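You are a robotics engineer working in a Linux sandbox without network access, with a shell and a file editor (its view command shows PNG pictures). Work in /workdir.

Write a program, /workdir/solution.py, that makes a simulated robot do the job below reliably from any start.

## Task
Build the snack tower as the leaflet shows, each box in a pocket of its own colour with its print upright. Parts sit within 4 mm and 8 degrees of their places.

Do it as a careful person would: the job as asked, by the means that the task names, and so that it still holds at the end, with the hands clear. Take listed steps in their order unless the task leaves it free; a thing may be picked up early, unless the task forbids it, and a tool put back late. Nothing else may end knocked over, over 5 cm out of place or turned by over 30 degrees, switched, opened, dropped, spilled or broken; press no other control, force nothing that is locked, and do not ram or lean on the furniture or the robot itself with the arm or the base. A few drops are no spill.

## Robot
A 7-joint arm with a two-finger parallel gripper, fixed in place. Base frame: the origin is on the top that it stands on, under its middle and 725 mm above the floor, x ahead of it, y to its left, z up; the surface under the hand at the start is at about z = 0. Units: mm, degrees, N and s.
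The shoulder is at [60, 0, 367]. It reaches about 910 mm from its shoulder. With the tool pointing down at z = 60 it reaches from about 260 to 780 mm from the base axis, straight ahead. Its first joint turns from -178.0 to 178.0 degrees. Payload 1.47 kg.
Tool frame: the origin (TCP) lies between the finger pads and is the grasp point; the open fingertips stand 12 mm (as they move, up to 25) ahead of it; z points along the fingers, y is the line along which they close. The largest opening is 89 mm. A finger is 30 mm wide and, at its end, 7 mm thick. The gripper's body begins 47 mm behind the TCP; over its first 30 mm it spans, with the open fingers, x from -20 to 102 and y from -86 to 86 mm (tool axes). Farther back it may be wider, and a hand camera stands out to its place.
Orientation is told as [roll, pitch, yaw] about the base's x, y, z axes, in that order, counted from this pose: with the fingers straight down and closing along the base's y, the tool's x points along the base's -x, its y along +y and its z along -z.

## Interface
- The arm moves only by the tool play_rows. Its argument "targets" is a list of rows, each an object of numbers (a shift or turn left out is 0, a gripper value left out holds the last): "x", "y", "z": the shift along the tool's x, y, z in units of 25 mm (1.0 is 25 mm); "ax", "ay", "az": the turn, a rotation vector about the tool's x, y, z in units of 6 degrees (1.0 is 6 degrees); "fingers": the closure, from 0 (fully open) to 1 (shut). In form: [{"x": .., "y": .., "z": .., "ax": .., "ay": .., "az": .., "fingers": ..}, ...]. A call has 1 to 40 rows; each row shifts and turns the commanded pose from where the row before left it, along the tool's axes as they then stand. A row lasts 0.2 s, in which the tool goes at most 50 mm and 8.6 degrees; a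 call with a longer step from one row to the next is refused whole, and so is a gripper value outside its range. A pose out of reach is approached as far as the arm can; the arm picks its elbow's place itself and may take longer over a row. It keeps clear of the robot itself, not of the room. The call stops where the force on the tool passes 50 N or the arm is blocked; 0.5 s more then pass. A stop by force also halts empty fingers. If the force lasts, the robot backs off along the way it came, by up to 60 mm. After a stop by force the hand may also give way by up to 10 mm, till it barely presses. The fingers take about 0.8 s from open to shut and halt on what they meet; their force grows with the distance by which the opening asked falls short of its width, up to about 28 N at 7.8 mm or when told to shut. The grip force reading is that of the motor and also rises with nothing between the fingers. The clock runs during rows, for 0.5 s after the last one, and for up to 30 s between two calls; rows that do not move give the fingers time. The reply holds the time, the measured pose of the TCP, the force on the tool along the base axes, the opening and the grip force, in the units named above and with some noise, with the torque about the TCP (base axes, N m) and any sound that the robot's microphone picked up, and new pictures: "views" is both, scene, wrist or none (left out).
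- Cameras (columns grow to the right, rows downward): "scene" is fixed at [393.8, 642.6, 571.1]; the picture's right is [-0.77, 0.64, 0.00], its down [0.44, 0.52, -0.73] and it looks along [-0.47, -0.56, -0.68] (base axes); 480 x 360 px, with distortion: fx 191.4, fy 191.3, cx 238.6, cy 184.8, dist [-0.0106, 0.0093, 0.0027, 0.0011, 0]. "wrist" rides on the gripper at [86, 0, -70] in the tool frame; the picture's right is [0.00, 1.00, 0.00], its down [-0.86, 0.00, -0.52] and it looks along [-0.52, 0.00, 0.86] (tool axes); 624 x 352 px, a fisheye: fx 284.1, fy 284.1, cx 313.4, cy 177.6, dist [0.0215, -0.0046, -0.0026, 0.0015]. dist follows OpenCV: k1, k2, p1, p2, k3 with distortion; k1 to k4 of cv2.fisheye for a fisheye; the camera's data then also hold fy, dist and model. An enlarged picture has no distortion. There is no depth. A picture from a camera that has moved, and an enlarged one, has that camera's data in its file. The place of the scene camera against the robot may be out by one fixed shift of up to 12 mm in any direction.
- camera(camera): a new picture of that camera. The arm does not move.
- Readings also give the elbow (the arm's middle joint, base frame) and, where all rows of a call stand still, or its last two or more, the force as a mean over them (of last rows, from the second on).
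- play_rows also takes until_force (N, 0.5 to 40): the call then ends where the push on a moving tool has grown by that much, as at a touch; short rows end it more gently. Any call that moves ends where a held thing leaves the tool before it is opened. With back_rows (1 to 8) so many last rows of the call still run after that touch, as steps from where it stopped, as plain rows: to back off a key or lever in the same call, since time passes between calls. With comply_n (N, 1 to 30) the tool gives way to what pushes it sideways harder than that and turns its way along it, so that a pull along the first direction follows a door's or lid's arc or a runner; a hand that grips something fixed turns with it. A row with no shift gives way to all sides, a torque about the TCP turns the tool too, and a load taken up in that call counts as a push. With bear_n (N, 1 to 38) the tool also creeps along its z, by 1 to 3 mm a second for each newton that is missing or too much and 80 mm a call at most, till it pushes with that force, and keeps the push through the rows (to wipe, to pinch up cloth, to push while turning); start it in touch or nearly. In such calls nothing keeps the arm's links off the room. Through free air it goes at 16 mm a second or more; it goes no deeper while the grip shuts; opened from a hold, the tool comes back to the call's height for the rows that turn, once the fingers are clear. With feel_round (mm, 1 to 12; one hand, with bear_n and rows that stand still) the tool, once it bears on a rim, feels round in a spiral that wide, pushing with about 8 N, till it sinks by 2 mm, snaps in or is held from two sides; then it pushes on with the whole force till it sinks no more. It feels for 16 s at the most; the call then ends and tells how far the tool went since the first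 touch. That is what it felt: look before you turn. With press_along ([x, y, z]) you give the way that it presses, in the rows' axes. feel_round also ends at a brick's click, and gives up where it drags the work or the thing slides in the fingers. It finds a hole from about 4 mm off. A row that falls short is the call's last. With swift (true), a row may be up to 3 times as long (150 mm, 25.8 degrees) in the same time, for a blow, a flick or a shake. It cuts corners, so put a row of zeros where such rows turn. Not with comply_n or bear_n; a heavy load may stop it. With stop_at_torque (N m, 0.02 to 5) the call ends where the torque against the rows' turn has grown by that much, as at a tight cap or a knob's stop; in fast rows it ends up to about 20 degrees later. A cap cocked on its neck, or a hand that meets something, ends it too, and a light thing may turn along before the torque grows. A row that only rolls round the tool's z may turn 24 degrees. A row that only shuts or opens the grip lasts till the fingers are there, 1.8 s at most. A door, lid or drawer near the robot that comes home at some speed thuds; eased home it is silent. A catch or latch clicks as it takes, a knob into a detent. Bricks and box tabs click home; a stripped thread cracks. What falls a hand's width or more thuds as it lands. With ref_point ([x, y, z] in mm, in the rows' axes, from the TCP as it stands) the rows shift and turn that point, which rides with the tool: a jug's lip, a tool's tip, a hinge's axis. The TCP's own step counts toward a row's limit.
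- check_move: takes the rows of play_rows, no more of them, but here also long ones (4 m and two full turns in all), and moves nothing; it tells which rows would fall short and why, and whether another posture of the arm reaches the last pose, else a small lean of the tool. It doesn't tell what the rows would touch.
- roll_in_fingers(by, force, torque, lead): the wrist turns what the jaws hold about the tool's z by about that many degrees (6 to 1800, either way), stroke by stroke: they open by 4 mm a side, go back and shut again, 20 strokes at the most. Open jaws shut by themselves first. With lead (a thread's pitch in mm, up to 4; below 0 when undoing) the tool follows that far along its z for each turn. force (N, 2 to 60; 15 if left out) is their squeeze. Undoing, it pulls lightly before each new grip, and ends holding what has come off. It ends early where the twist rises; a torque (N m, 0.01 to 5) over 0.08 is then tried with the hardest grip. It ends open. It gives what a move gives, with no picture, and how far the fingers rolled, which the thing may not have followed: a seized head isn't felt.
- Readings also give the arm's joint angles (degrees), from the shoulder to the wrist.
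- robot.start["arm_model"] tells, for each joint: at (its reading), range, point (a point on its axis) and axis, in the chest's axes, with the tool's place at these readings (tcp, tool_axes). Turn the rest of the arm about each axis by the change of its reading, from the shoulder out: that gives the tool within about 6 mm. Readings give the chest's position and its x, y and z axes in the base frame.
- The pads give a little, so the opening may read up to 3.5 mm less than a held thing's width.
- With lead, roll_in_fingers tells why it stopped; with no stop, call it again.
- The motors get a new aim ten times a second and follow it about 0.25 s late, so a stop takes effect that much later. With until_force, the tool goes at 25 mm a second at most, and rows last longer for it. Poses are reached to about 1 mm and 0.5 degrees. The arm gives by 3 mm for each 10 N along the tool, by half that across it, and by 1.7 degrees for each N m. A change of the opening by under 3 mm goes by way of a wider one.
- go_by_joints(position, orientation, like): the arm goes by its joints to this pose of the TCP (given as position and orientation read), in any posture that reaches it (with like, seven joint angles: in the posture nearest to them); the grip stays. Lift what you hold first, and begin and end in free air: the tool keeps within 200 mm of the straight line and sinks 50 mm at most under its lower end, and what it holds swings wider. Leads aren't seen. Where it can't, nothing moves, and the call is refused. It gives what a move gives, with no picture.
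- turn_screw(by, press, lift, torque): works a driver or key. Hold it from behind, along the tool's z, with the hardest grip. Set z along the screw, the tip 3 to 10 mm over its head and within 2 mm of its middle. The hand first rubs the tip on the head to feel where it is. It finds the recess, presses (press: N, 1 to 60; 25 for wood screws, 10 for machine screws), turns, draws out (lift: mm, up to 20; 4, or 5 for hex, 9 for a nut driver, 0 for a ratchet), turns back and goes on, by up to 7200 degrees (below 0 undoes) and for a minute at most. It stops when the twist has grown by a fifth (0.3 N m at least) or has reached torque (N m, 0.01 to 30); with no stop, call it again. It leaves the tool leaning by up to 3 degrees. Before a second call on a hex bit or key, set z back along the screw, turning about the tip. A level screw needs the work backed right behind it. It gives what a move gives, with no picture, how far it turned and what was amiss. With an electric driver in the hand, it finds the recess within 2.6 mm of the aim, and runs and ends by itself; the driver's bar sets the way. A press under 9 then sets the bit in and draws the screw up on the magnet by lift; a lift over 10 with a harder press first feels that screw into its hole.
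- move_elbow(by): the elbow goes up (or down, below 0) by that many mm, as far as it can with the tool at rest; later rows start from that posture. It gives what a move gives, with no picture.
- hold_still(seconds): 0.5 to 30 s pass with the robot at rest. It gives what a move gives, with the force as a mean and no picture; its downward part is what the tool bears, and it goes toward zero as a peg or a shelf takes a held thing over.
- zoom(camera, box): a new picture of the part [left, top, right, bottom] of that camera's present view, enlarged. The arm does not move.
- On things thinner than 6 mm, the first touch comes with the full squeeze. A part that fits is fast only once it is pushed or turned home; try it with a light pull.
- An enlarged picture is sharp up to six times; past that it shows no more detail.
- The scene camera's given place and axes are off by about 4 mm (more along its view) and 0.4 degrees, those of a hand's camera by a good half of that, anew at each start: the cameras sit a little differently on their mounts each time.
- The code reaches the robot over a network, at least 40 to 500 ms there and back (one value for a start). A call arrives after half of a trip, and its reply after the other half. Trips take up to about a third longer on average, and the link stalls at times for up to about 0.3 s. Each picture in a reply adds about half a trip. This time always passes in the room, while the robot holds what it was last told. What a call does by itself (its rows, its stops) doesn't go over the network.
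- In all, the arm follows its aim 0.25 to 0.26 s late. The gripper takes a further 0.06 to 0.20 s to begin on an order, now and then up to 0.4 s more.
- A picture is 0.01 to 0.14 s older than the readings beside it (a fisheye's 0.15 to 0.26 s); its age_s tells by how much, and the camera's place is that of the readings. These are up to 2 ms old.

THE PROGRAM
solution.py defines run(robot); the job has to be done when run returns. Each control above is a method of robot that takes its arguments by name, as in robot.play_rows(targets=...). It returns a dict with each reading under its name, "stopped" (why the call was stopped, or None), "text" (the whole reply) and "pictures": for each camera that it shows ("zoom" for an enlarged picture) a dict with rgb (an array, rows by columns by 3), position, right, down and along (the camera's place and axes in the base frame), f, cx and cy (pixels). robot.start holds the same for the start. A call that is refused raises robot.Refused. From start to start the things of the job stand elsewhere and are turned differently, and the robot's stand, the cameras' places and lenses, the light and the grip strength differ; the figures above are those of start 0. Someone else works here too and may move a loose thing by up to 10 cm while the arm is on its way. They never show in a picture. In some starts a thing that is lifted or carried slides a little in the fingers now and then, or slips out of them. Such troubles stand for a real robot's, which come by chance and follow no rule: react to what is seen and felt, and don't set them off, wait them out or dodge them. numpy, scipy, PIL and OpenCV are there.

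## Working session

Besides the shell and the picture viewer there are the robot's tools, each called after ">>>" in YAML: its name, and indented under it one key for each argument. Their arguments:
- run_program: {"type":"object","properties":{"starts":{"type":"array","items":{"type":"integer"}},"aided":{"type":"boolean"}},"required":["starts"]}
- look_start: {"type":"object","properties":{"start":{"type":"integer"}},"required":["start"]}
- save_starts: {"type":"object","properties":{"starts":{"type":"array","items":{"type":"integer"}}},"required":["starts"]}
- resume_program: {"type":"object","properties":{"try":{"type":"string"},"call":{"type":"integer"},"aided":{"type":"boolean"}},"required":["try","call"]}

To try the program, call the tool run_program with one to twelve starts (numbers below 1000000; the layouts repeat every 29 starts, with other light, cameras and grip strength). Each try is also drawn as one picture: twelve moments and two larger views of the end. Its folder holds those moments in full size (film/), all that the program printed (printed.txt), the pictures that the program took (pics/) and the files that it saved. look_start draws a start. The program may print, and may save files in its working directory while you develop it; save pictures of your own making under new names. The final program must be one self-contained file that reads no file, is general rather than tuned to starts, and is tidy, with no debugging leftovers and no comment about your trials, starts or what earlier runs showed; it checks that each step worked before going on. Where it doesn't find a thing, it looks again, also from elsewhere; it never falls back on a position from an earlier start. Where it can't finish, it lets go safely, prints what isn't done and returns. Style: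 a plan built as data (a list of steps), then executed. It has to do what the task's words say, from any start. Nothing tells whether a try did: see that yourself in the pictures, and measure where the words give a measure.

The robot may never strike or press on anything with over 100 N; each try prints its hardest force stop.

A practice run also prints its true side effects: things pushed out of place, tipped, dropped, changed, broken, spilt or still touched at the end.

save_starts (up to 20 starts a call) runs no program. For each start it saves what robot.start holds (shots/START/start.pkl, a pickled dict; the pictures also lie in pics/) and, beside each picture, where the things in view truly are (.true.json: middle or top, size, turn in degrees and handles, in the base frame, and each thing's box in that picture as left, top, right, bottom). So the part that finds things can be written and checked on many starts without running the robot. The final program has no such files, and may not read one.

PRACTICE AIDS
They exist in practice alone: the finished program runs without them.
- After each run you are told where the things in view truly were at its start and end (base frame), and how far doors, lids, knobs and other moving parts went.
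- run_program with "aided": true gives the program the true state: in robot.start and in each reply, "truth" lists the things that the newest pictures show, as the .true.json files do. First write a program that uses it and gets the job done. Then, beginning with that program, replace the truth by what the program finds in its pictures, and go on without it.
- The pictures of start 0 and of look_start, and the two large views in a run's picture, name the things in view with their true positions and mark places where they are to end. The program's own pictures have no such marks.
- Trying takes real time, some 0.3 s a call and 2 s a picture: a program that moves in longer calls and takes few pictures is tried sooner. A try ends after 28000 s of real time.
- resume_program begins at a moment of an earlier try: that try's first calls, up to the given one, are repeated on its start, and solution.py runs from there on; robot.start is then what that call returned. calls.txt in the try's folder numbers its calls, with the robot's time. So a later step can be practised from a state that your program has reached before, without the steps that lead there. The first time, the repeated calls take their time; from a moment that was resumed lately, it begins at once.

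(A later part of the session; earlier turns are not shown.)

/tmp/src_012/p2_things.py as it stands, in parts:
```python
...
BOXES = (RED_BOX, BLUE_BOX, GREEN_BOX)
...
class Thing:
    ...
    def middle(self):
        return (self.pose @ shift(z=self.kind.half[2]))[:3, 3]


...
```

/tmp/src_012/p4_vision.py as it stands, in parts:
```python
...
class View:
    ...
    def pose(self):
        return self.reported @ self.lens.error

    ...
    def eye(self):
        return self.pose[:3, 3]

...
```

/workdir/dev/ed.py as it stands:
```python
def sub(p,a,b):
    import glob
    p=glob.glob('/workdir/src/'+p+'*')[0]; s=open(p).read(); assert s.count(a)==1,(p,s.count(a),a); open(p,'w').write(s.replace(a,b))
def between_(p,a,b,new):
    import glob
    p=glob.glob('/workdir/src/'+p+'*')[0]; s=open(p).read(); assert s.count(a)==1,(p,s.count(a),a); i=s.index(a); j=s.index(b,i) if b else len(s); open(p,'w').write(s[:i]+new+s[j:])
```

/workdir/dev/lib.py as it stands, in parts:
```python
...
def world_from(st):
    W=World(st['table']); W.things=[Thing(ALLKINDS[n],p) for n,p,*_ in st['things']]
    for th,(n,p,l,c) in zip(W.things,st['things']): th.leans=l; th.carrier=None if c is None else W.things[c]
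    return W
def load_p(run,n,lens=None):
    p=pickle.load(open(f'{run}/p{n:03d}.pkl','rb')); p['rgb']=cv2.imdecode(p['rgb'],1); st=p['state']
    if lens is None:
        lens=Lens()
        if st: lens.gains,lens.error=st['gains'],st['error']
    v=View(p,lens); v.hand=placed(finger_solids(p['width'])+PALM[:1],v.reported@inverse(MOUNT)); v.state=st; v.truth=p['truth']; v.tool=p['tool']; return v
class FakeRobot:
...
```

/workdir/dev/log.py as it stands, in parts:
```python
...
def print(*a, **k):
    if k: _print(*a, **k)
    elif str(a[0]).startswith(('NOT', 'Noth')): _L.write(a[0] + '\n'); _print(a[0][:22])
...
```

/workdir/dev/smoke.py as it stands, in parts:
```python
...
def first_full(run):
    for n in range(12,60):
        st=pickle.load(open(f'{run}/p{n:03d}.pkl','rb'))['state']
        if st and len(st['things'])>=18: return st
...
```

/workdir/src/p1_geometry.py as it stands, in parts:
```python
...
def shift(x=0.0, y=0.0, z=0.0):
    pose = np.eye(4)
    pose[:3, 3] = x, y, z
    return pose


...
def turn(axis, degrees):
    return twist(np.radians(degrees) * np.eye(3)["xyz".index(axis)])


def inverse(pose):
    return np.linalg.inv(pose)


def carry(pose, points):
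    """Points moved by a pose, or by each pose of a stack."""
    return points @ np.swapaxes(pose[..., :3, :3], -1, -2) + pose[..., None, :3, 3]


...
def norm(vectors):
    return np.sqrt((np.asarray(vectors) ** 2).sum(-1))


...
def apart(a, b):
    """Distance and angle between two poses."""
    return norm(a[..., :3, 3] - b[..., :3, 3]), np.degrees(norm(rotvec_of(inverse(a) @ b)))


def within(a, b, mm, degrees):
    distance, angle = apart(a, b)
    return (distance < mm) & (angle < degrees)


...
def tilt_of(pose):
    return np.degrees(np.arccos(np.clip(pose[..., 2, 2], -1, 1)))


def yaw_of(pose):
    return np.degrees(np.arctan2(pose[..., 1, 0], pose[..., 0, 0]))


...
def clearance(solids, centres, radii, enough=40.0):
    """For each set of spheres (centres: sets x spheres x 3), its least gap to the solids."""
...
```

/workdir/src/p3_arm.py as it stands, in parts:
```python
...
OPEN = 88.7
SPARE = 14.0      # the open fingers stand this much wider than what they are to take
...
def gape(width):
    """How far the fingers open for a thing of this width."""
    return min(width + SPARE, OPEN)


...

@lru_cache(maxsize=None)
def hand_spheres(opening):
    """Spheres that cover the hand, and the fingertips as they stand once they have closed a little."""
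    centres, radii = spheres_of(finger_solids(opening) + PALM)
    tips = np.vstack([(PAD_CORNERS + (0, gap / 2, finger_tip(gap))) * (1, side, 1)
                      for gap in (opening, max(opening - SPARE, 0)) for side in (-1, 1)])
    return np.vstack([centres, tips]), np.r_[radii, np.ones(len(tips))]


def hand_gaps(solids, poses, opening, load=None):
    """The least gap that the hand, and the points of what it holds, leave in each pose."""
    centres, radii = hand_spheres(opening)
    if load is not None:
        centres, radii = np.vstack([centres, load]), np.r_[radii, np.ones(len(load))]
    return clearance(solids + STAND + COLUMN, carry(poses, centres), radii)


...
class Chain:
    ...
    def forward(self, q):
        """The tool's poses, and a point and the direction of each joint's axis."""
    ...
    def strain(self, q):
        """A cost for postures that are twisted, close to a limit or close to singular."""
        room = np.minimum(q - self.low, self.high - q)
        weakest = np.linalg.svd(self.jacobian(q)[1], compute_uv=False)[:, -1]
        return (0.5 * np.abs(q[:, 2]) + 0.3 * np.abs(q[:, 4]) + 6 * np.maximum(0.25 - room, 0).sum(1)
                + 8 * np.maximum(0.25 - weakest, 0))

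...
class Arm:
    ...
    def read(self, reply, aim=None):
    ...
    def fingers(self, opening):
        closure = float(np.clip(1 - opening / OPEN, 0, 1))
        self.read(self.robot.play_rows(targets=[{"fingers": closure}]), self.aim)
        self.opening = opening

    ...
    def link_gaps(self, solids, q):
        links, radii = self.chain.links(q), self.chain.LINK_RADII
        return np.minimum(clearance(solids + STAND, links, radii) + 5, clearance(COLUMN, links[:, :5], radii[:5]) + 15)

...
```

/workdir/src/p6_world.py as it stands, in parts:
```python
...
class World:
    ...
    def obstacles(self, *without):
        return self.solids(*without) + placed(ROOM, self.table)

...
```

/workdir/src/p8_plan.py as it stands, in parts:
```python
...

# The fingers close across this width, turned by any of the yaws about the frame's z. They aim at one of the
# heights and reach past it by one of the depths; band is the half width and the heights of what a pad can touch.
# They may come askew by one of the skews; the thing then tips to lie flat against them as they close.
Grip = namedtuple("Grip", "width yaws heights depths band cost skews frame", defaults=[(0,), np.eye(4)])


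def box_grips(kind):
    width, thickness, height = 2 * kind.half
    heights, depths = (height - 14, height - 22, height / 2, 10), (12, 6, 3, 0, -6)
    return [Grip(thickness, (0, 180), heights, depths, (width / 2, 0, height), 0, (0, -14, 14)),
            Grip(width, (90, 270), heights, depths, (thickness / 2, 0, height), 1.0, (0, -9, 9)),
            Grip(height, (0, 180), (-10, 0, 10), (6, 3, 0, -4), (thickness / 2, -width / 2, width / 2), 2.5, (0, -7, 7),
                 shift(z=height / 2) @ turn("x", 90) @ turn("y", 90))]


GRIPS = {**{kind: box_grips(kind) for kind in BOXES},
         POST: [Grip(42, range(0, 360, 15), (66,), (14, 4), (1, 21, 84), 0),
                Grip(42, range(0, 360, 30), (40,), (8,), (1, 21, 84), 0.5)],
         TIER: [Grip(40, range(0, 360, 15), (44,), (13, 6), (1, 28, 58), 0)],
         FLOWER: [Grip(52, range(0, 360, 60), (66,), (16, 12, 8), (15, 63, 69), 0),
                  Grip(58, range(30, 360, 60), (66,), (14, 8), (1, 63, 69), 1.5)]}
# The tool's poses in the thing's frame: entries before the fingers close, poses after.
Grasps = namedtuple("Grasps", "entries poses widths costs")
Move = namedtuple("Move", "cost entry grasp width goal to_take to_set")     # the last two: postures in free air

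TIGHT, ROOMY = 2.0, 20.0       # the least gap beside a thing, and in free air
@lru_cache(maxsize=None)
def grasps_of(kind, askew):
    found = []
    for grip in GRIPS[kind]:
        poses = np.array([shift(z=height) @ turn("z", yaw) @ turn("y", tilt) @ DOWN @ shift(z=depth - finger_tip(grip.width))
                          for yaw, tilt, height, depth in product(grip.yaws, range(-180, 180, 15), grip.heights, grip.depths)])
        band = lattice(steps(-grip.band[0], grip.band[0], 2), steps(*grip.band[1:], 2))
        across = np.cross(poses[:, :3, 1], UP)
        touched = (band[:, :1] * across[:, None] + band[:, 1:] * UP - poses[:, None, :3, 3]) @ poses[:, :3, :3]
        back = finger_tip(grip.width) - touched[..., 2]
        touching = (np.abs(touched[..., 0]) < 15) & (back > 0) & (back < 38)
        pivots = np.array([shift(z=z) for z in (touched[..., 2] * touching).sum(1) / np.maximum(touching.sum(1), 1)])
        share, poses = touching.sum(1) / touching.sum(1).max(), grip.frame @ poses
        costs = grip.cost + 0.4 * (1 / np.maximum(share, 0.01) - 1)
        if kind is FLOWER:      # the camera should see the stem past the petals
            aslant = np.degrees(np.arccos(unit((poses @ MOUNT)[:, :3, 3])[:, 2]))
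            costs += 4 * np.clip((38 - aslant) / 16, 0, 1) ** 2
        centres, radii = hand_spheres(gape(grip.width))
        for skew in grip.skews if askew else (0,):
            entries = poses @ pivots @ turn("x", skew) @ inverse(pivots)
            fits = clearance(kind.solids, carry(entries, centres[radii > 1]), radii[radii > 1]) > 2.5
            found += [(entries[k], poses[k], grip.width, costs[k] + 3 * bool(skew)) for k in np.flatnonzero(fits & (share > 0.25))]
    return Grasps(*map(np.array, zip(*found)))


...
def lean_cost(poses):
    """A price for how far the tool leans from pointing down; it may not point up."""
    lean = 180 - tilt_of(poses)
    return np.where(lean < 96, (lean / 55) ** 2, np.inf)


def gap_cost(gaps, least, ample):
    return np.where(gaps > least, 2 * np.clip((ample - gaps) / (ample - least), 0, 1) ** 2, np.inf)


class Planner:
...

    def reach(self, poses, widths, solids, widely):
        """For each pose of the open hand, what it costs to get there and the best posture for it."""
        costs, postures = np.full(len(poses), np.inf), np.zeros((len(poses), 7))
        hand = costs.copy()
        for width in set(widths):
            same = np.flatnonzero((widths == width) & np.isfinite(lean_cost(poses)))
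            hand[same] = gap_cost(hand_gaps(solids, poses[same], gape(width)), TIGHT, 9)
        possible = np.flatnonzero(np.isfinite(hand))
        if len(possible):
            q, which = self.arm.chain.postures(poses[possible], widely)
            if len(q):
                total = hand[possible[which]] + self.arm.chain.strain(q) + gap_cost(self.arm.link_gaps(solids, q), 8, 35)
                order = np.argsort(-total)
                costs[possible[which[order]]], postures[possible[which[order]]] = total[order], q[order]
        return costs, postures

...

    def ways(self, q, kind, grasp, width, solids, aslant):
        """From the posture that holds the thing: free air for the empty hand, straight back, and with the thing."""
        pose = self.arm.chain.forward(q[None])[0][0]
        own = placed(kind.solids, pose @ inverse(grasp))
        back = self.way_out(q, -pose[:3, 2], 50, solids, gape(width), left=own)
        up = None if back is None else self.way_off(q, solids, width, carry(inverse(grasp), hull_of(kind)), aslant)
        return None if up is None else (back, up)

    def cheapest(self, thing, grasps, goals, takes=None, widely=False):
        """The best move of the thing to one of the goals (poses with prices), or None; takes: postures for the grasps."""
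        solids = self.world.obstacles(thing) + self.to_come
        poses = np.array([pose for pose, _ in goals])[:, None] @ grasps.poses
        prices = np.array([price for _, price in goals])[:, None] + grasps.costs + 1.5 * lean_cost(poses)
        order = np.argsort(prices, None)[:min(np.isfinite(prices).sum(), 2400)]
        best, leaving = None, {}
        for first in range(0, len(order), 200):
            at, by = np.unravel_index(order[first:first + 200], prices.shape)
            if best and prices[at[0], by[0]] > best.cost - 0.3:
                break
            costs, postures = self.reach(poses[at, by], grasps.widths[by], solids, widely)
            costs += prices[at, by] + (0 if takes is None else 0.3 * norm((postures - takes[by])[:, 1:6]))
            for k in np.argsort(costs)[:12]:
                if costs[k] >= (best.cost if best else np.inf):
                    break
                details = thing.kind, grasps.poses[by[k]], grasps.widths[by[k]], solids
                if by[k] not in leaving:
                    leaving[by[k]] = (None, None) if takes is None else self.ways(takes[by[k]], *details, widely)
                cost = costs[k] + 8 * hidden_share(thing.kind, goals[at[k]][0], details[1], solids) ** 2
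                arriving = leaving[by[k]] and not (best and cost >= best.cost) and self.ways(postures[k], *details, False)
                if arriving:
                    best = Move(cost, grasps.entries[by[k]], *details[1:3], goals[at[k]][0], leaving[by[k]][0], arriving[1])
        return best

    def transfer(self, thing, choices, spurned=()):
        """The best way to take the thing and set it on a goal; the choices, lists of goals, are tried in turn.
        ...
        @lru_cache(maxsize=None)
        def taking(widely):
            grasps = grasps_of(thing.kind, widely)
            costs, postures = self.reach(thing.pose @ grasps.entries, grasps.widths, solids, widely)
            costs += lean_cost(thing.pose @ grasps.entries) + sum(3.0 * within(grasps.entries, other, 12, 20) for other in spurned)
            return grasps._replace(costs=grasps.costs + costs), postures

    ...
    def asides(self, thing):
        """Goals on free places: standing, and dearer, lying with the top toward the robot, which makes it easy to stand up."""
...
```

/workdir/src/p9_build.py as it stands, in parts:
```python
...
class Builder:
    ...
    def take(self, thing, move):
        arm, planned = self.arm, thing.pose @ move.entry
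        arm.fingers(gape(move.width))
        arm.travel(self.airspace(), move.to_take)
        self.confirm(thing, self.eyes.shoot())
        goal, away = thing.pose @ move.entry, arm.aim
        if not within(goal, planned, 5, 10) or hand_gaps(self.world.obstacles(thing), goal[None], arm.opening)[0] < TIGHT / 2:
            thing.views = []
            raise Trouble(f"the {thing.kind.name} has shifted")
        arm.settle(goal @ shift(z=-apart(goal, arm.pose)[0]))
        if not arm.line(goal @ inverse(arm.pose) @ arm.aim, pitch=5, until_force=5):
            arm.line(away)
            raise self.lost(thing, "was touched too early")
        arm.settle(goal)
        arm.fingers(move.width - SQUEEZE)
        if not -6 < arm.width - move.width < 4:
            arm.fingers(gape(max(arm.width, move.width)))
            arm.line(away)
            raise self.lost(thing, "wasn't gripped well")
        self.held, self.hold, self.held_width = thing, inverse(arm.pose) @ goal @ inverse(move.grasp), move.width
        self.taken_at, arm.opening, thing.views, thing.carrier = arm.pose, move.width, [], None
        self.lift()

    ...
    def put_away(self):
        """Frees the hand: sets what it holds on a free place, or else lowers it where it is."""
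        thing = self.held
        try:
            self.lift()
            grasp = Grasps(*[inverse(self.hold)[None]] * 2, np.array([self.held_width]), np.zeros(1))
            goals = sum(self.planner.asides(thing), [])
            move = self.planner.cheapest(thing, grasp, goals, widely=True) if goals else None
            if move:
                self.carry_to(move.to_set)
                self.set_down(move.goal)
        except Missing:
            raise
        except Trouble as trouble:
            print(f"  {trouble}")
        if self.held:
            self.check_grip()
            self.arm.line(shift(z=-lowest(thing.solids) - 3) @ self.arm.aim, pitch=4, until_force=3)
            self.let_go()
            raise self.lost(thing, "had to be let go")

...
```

```bash
cd /workdir; export OMP_NUM_THREADS=1; cat > /tmp/e2.py <<'E'
exec(open('/workdir/dev/ed.py').read())
between_('p8','# The fingers close across','def box_grips','''# The fingers close across this width, turned by any of the yaws about the frame's z. They aim at one of the
# heights and reach past it by one of the depths; band is the half width and the heights of what a pad can touch.
# They may come askew by the skew, or turned about the upright; the thing then tips or turns as they close on it.
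Grip = namedtuple("Grip", "width yaws heights depths band cost skew frame", defaults=[0, np.eye(4)])


''')
sub('p8','0, (0, -14, 14))','0, 14)'); sub('p8','1.0, (0, -9, 9))','1.0, 9)'); sub('p8','2.5, (0, -7, 7),','2.5, 7,')
sub('p8','''Grasps = namedtuple("Grasps", "entries poses widths costs")
Move = namedtuple("Move", "cost entry grasp width goal to_take to_set")''','''Grasps = namedtuple("Grasps", "entries openings poses widths costs")
Move = namedtuple("Move", "cost entry opening grasp width goal to_take to_set")''')
sub('p8','''def grasps_of(kind, askew):
''','''def grasps_of(kind, upright=None):
    """The square grasps of a kind or, given which of its axes is upright, the skewed ones."""
''')
between_('p8','        centres, radii = hand_spheres(gape(grip.width))','@lru_cache(maxsize=None)\ndef hull_of','''        pivots = poses @ pivots
        if upright is None:
            skewed = [(poses, 0)]
        else:
            middles = np.array([shift(*pivot[:3, 3]) for pivot in pivots])
            skewed = [(pivots @ turn("x", skew) @ inverse(pivots) @ poses, 3) for skew in (-grip.skew, grip.skew) if skew]
            skewed += [(middles @ turn("xyz"[upright], spin) @ inverse(middles) @ poses, 1 + abs(spin) / 10)
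                       for spin in (-32, -16, 16, 32) if grip.skew]
        for entries, price in skewed:
            left = share > 0.25
            for opening in [gape(grip.width + more) for more in (0, 8, 16)[:3 if price else 1]]:
                centres, radii = hand_spheres(opening)
                fits = left & (clearance(kind.solids, carry(entries, centres[radii > 1]), radii[radii > 1]) > 2.5)
                found += [(entries[k], opening, poses[k], grip.width, costs[k] + price) for k in np.flatnonzero(fits)]
                left &= ~fits
    return Grasps(*map(np.array, zip(*found)))


''')
sub('p8','''    def reach(self, poses, widths, solids, widely):''','''    def reach(self, poses, openings, solids, widely):''')
sub('p8','''        for width in set(widths):
            same = np.flatnonzero((widths == width) & np.isfinite(lean_cost(poses)))
            hand[same] = gap_cost(hand_gaps(solids, poses[same], gape(width)), TIGHT, 9)
''','''        for opening in set(openings):
            same = np.flatnonzero((openings == opening) & np.isfinite(lean_cost(poses)))
            hand[same] = gap_cost(hand_gaps(solids, poses[same], opening), TIGHT, 9)
''')
sub('p8','def ways(self, q, kind, grasp, width, solids, aslant):','def ways(self, q, kind, grasp, width, solids, opening, aslant):')
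sub('p8','50, solids, gape(width), left=own)','50, solids, opening, left=own)')
sub('p8','self.reach(poses[at, by], grasps.widths[by], solids, widely)','self.reach(poses[at, by], gape(grasps.widths[by]), solids, widely)')
sub('p8','self.ways(takes[by[k]], *details, widely)','self.ways(takes[by[k]], *details, grasps.openings[by[k]], widely)')
sub('p8','self.ways(postures[k], *details, False)','self.ways(postures[k], *details, gape(details[2]), False)')
sub('p8','Move(cost, grasps.entries[by[k]], *details[1:3],','Move(cost, *(field[by[k]] for field in grasps[:4]),')
between_('p8','        def taking(widely):','        return best\n\n    def spots','''        def taking(widely, askew):
            grasps = grasps_of(thing.kind, int(np.abs(thing.pose[2, :3]).argmax()) if askew else None)
            costs, postures = self.reach(thing.pose @ grasps.entries, grasps.openings, solids, widely)
            costs += lean_cost(thing.pose @ grasps.entries) + sum(3.0 * within(grasps.entries, other, 12, 20) for other in spurned)
            return grasps._replace(costs=grasps.costs + costs), postures

        efforts = [(1.5, False, False), (3, True, False)] + [(8, True, True)] * (thing.kind in BOXES)
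        best = None
        for goals, (excess, widely, askew) in product(filter(None, choices), efforts):
            if not best or best.cost > min(price for _, price in goals) + excess:
                priced, postures = taking(widely, askew)
                move = self.cheapest(thing, priced, goals, postures, widely)
                best = min(filter(None, (best, move)), key=lambda m: m.cost, default=None)
''')
sub('p3','return min(width + SPARE, OPEN)','return np.minimum(width + SPARE, OPEN)')
sub('p3','''        """A cost for postures that are twisted, close to a limit or close to singular."""''','''        """A cost for postures that are twisted, close to a limit, close to singular or have the elbow behind the pole."""''')
sub('p3','''                + 8 * np.maximum(0.25 - weakest, 0))''','''                + 8 * np.maximum(0.25 - weakest, 0) + np.clip((-60 - self.forward(q)[1][:, 3, 0]) / 15, 0, 4))''')
sub('p9','''        arm.fingers(gape(move.width))
''','''        arm.fingers(move.opening)
''')
sub('p9','''            arm.fingers(gape(max(arm.width, move.width)))''','''            arm.fingers(max(gape(arm.width), move.opening))''')
sub('p9','Grasps(*[inverse(self.hold)[None]] * 2, np.array([self.held_width]), np.zeros(1))','Grasps(*[inverse(self.hold)[None], np.array([self.held_width])] * 2, np.zeros(1))')
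E
python3 /tmp/e2.py; cat > dev/why.py <<'E'
exec(open('/workdir/dev/lib.py').read())
run,n=sys.argv[1].split(':'); run=glob.glob('/workdir/runs/*'+run)[-1]; v=load_p(run,int(n)); B=Builder(FakeRobot(int(run.split('start')[1])))
B.world=W=world_from(v.state); B.planner=P=Planner(B.arm,W); xy=np.array(list(map(float,sys.argv[2:4])))
th=min([t for t in W.things if t.kind in GRIPS],key=lambda t:norm(t.middle[:2]-xy)); print(th.kind.name,th.middle,tilt_of(th.pose),yaw_of(th.pose)); S=W.obstacles(th)
for up in (None,int(np.abs(th.pose[2,:3]).argmax()))[:1+(th.kind in BOXES)]:
  G=grasps_of(th.kind,up); poses=th.pose@G.entries
  for w,o in sorted(set(zip(G.widths,G.openings))):
    k=np.flatnonzero((G.widths==w)&(G.openings==o)&np.isfinite(lean_cost(poses))); g=hand_gaps(S,poses[k],o); k2=k[g>TIGHT]; out=[up,'w',w,o,'n',len(k),'hand',len(k2),g.max().round(1) if len(g) else None]
    if len(k2):
        q,which=B.arm.chain.postures(poses[k2],True); out+=['ik',len(set(which))]
        if len(q):
            lg=B.arm.link_gaps(S,q); out+=['link',len(set(which[lg>8])),'gap',g[g>TIGHT][which].max().round(1),'ways',sum(P.ways(q[i],th.kind,G.poses[k2[which[i]]],w,S,o,True) is not None for i in np.argsort(-lg)[:20] if lg[i]>8)]
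    if len(k2) or up is None: print(*out)
t=time.time(); m=P.transfer(th,P.asides(th)); print(m and (m.cost,m.width,m.opening,apart(m.entry,m.grasp)[1].round(),(th.pose@m.entry)[:3,2]),time.time()-t)
E
python3 dev/why.py 012_start14:67 854 -163; sed -i 's/for n in range(12,60)/for n in range(12,90)/; s/len(st\[.things.\])>=18/len(st["things"])>=19/' dev/smoke.py; ROUTE=1 python3 dev/smoke.py 012_start{5,19} | cut -c1-260 & python3 dev/smoke.py 011_start15 012_start{14,16,17} | cut -c1-260; wait
```

```text
green mint box [ 853.88 -163.16   27.99] 0.0016226219156411992 45.373838171702914
None w 18.0 32.0 n 520 hand 10 6.1 ik 0
None w 36.0 50.0 n 458 hand 116 24.0 ik 0
None w 56.0 70.0 n 520 hand 0 -55.0
2 w 18.0 32.0 n 1232 hand 46 5.5 ik 0
2 w 18.0 40.0 n 1128 hand 6 6.7 ik 0
2 w 18.0 48.0 n 744 hand 37 7.2 ik 0
2 w 36.0 50.0 n 2412 hand 564 26.6 ik 0
2 w 36.0 58.0 n 336 hand 92 22.6 ik 0
None 3.0122604370117188
start15 27s hemmed 0 10s | blu t96 c10 w40 52/45 ASIDE | gre t90 c18 w36 15/15 ASIDE | gre t90 c9 w36 45/45 4s
start14 19s hemmed 0 4s | NONE green mint box [ 854. -163.   28.] | gre t90 c8 w36 45/45 | NONE green mint box [ 854. -163.   28.] | NONE green mint box [ 854. -163.   28.]
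start16 16s hemmed 0 5s | red t90 c14 w40 15/75 ASIDE SKEW | red t90 c11 w40 15/75 ASIDE
start17 20s hemmed 0 9s | blu t90 c12 w18 15/75 ASIDE SKEW 5s
start5 42s hemmed 0 3s | red t90 c10 w40 15/75 | red t90 c11 w40 15/75 ASIDE | NOWAY 
    z [123 102 234 431  70 102 164 152 152 150 172 232 172 183 239] hops 2.9 t [1.5 5. ]
start19 47s hemmed 0 2s | red t90 c11 w40 45/45 SKEW | NOWAY | blu t90 c12 w40 15/75 ASIDE | gre t0 c7 w36 45/45 SKEW 9s 
    z [180 105 187 361 174 152 152  70 167 150 179 186 172 274 239] hops 2.7 t [1.6 4.3]
```

```bash
cd /workdir && ls && wc -l src/* && cat build.sh && cat dev/log.py
```

```text
__pycache__
build.sh
dev
pics
runs
shots
solution.py
src
start0
summ.py
summ.txt
   270 src/p1_geometry.py
   111 src/p2_things.py
   330 src/p3_arm.py
   198 src/p4_vision.py
   214 src/p5_find.py
   199 src/p6_world.py
    75 src/p7_eyes.py
   223 src/p8_plan.py
   505 src/p9_build.py
  2125 total
#!/bin/bash
cd /workdir; cat src/p*.py "$@" > solution.py; python3 -m py_compile solution.py


# ======== development logging only
import pickle, traceback, os
_L = open('log.txt', 'w'); _S = dict(n=0, truth=None, pending=None, B=None, t0=time.time())
def _log(*a):
    B = _S['B']; print(f"[{B.arm.reply['clock']:.0f}s v{_S['n']}]", *a, file=_L, flush=True)
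def _r(x, n=1): return np.round(np.asarray(x, float), n).tolist()
def _err(th):
    T = [t for t in (_S['truth'] or []) if t['name'] == th.kind.name]
    if not T: return ''
    t = min(T, key=lambda t: norm(np.array(t['centre']) - th.middle)); per = 360 / th.kind.fold
    return f" ERR{_r(th.middle - t['centre'])} tilt{float(tilt_of(th.pose)):.1f}/{t['tilt']} yaw{(yaw_of(th.pose) - t['yaw'] + per / 2) % per - per / 2:.1f}"
def _desc(th): return f"{th.kind.name[:6]}{_r(th.middle, 0)}t{float(tilt_of(th.pose)):.0f}{'L' if th.leans else ''}"
def _flush():
    if _S['pending'] is None: return
    n, v = _S['pending']; _S['pending'] = None; W = _S['B'].world
    im = np.clip(v.raw[..., ::-1] * 1.3, 0, 255).astype(np.uint8).copy()
    if W:
        for th in W.things:
            px, d = v.project(th.middle)
            if d < 0 or not v.shows(px, -200) or th.kind in FIXTURES: continue
            P = carry(th.pose, contour_of(th, v, W.solids(th), float(max(1, 4 * d / v.f))).points); uv, d = v.project(P)
            for u in uv[(d > 5) & v.shows(uv, 0)]: im[int(round(u[1])), int(round(u[0]))] = (0, 255, 255)
    cv2.putText(im, str(n), (4, 20), 0, .7, (0, 255, 255), 2); cv2.imwrite(f'v{n:03d}.jpg', im, [1, 88])
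class _Robot:
    def __init__(s, r): s.r = r; s.start = r.start; s.Refused = r.Refused
    def __getattr__(s, name):
        def call(**k):
            _flush()
            try: out = getattr(s.r, name)(**k)
            except s.Refused as e: _log('  REFUSED', name, e); raise
            if name == 'zoom': _S['truth'] = out.get('truth'); _S.setdefault('all', []).append(_S['truth'])
            elif out.get('stopped') and _S['B'] and 'as much as was asked' not in out['stopped']: _log('  STOP', name, out['stopped'][:110], _r(out['force']), _r(out['position']))
            return out
        return call
def _wrap(cls, name, after, before=None):
    f = getattr(cls, name)
    def g(self, *a, **k):
        t = time.process_time(); pre = before(self, *a) if before else None
        out = f(self, *a, **k); _S['dt'] = time.process_time() - t; _S['pre'] = pre; after(self, out, *a); return out
    setattr(cls, name, g)
def _state():
    B = _S['B']; W = B.world
    return dict(table=W.table, things=[(t.kind.name, t.pose, t.leans, W.things.index(t.carrier) if t.carrier in W.things else None) for t in W.things], gains=B.eyes.lens.gains, error=B.eyes.lens.error, q=B.arm.q, width=B.arm.width, hold=B.hold, held=W.things.index(B.held) if B.held in W.things else None) if W else {}
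_views = []
def _shot(self, v, *a):
    _S['n'] += 1; _S['pending'] = (_S['n'], v)
    p = v.reported
    pickle.dump(dict(rgb=cv2.imencode('.jpg', v.raw, [1, 97, cv2.IMWRITE_JPEG_SAMPLING_FACTOR, cv2.IMWRITE_JPEG_SAMPLING_FACTOR_444])[1], position=p[:3, 3], right=p[:3, 0], down=p[:3, 1], along=p[:3, 2], f=v.f, cx=v.centre[0], cy=v.centre[1], truth=_S['truth'], tool=self.arm.pose, width=self.arm.width, state=_state()), open(f"p{_S['n']:03d}.pkl", 'wb'))
_wrap(Eyes, 'shoot', _shot)
_fit = fit
def fit(*a, **k):
    _S['fit'] = _fit(*a, **k); return _S['fit']
_wrap(World, 'discover', lambda s, o, kind, *a: _log('discover', kind.name, _desc(s.last.thing) if o else 'FAIL ' + _desc(s.last.thing), _r(s.last[1:], 2), f"{_S['dt']:.1f}s"))
_wrap(World, 'track', lambda s, o, th, *a: _log('  track', _desc(th), o, _r(_S['fit'], 2), 'moved', _r(apart(_S['pre'], th.pose)), _err(th)), lambda s, th, *a: th.pose.copy())
_wrap(World, 'print_side', lambda s, o, *a: _log('  print', _r(o, 3)))
_wrap(World, 'forget', lambda s, o, th: _log('forget', _desc(th)))
_wrap(Builder, 'calibrate', lambda s, o, *a: _log('lens', _r(s.eyes.lens.error[:3, 3], 2), _r(np.degrees(rotvec_of(s.eyes.lens.error)), 2), _r(s.eyes.lens.gains, 2), _r(_S['fit'], 2), 'table', _r(s.world.table[:2, 3]), _r(yaw_of(s.world.table))))
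def _mv(s, m, th, *a):
    if m is None: return _log('PLAN none', _desc(th), f"{_S['dt']:.1f}s")
    _log('PLAN', _desc(th), f"cost {m.cost:.1f} w{m.width:.0f} lean {180 - tilt_of(th.pose @ m.grasp):.0f}/{180 - tilt_of(m.goal @ m.grasp):.0f} to {_r(m.goal[:3, 3], 0)} t{float(tilt_of(m.goal)):.0f} {_S['dt']:.1f}s")
_wrap(Planner, 'transfer', _mv)
def _mh(s, o, v):
    d = s.hold @ shift(z=s.held.kind.half[2]); p = _S['pre'] @ shift(z=s.held.kind.half[2])
    _log('  hold', _r(_S['fit'], 2), 'd', _r(d[:3, 3] - p[:3, 3]), _r(np.degrees(rotvec_of(d @ inverse(p)))), 'w', s.arm.width, _err(s.held))
_wrap(Builder, 'measure_hold', _mh, lambda s, v: s.hold.copy())
_wrap(Builder, 'lower', lambda s, o, tool, *a: _log('  lower short', _r(o), 'off', _r(s.arm.pose[:2, 3] - tool[:2, 3]), 'F', _r(s.arm.reply['force'])))
_wrap(Arm, 'feel_round', lambda s, o, *a: _log('  FEEL', _r(s.pose[:3, 3] - _S['pre']), s.reply['text'][:200].replace('\n', ' ')), lambda s, *a: s.pose[:3, 3].copy())
_rec = Builder.recover
def _recover(s, trouble): _log('TROUBLE', trouble); return _rec(s, trouble)
Builder.recover = _recover
_init = Builder.__init__
def _binit(s, robot): _init(s, robot); _S['B'] = s
Builder.__init__ = _binit
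_run = run
_print = print
def print(*a, **k):
    if k: _print(*a, **k)
    elif str(a[0]).startswith(('NOT', 'Noth')): _L.write(a[0] + '\n'); _print(a[0][:22])
_tr = {}
def _final():
    B = _S['B']; T = {}
    for t in _S.get('all', [])[-3:]:
        for x in t or []: T[(x['name'], tuple(x['centre']))] = x
    T = list(T.values()); base = [t for t in T if t['name'] == 'tower base']
    if not base: return
    F = shift(*base[-1]['centre'][:2]) @ turn('z', base[-1]['yaw']); out = []
    for step in PLAN:
        up = {BASE: 0, POST: 12, TIER: 96}[step.carrier]
        for seat in step.seats:
            c = (F @ shift(z=up) @ seat @ shift(z=step.kind.half[2]))[:3, 3]
            near = [t for t in T if t['name'] == step.kind.name and norm(t['centre'] - c) < 30]
            out.append(step.kind.name[:3] + (f"{norm((near[-1]['centre'] - c)[:2]):.1f}/{near[-1]['centre'][2] - c[2]:.0f}/{near[-1]['tilt']}" if near else '?'))
    _log('FINAL', ' '.join(out))
def run(robot):
    try: _run(_Robot(robot))
    except Exception:
        _L.write(traceback.format_exc()); raise
    finally:
        _flush(); _final(); _log('END real', round(time.time() - _S['t0']), 'cpu', round(time.process_time())); pickle.dump(_state(), open('end.pkl', 'wb'))
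```

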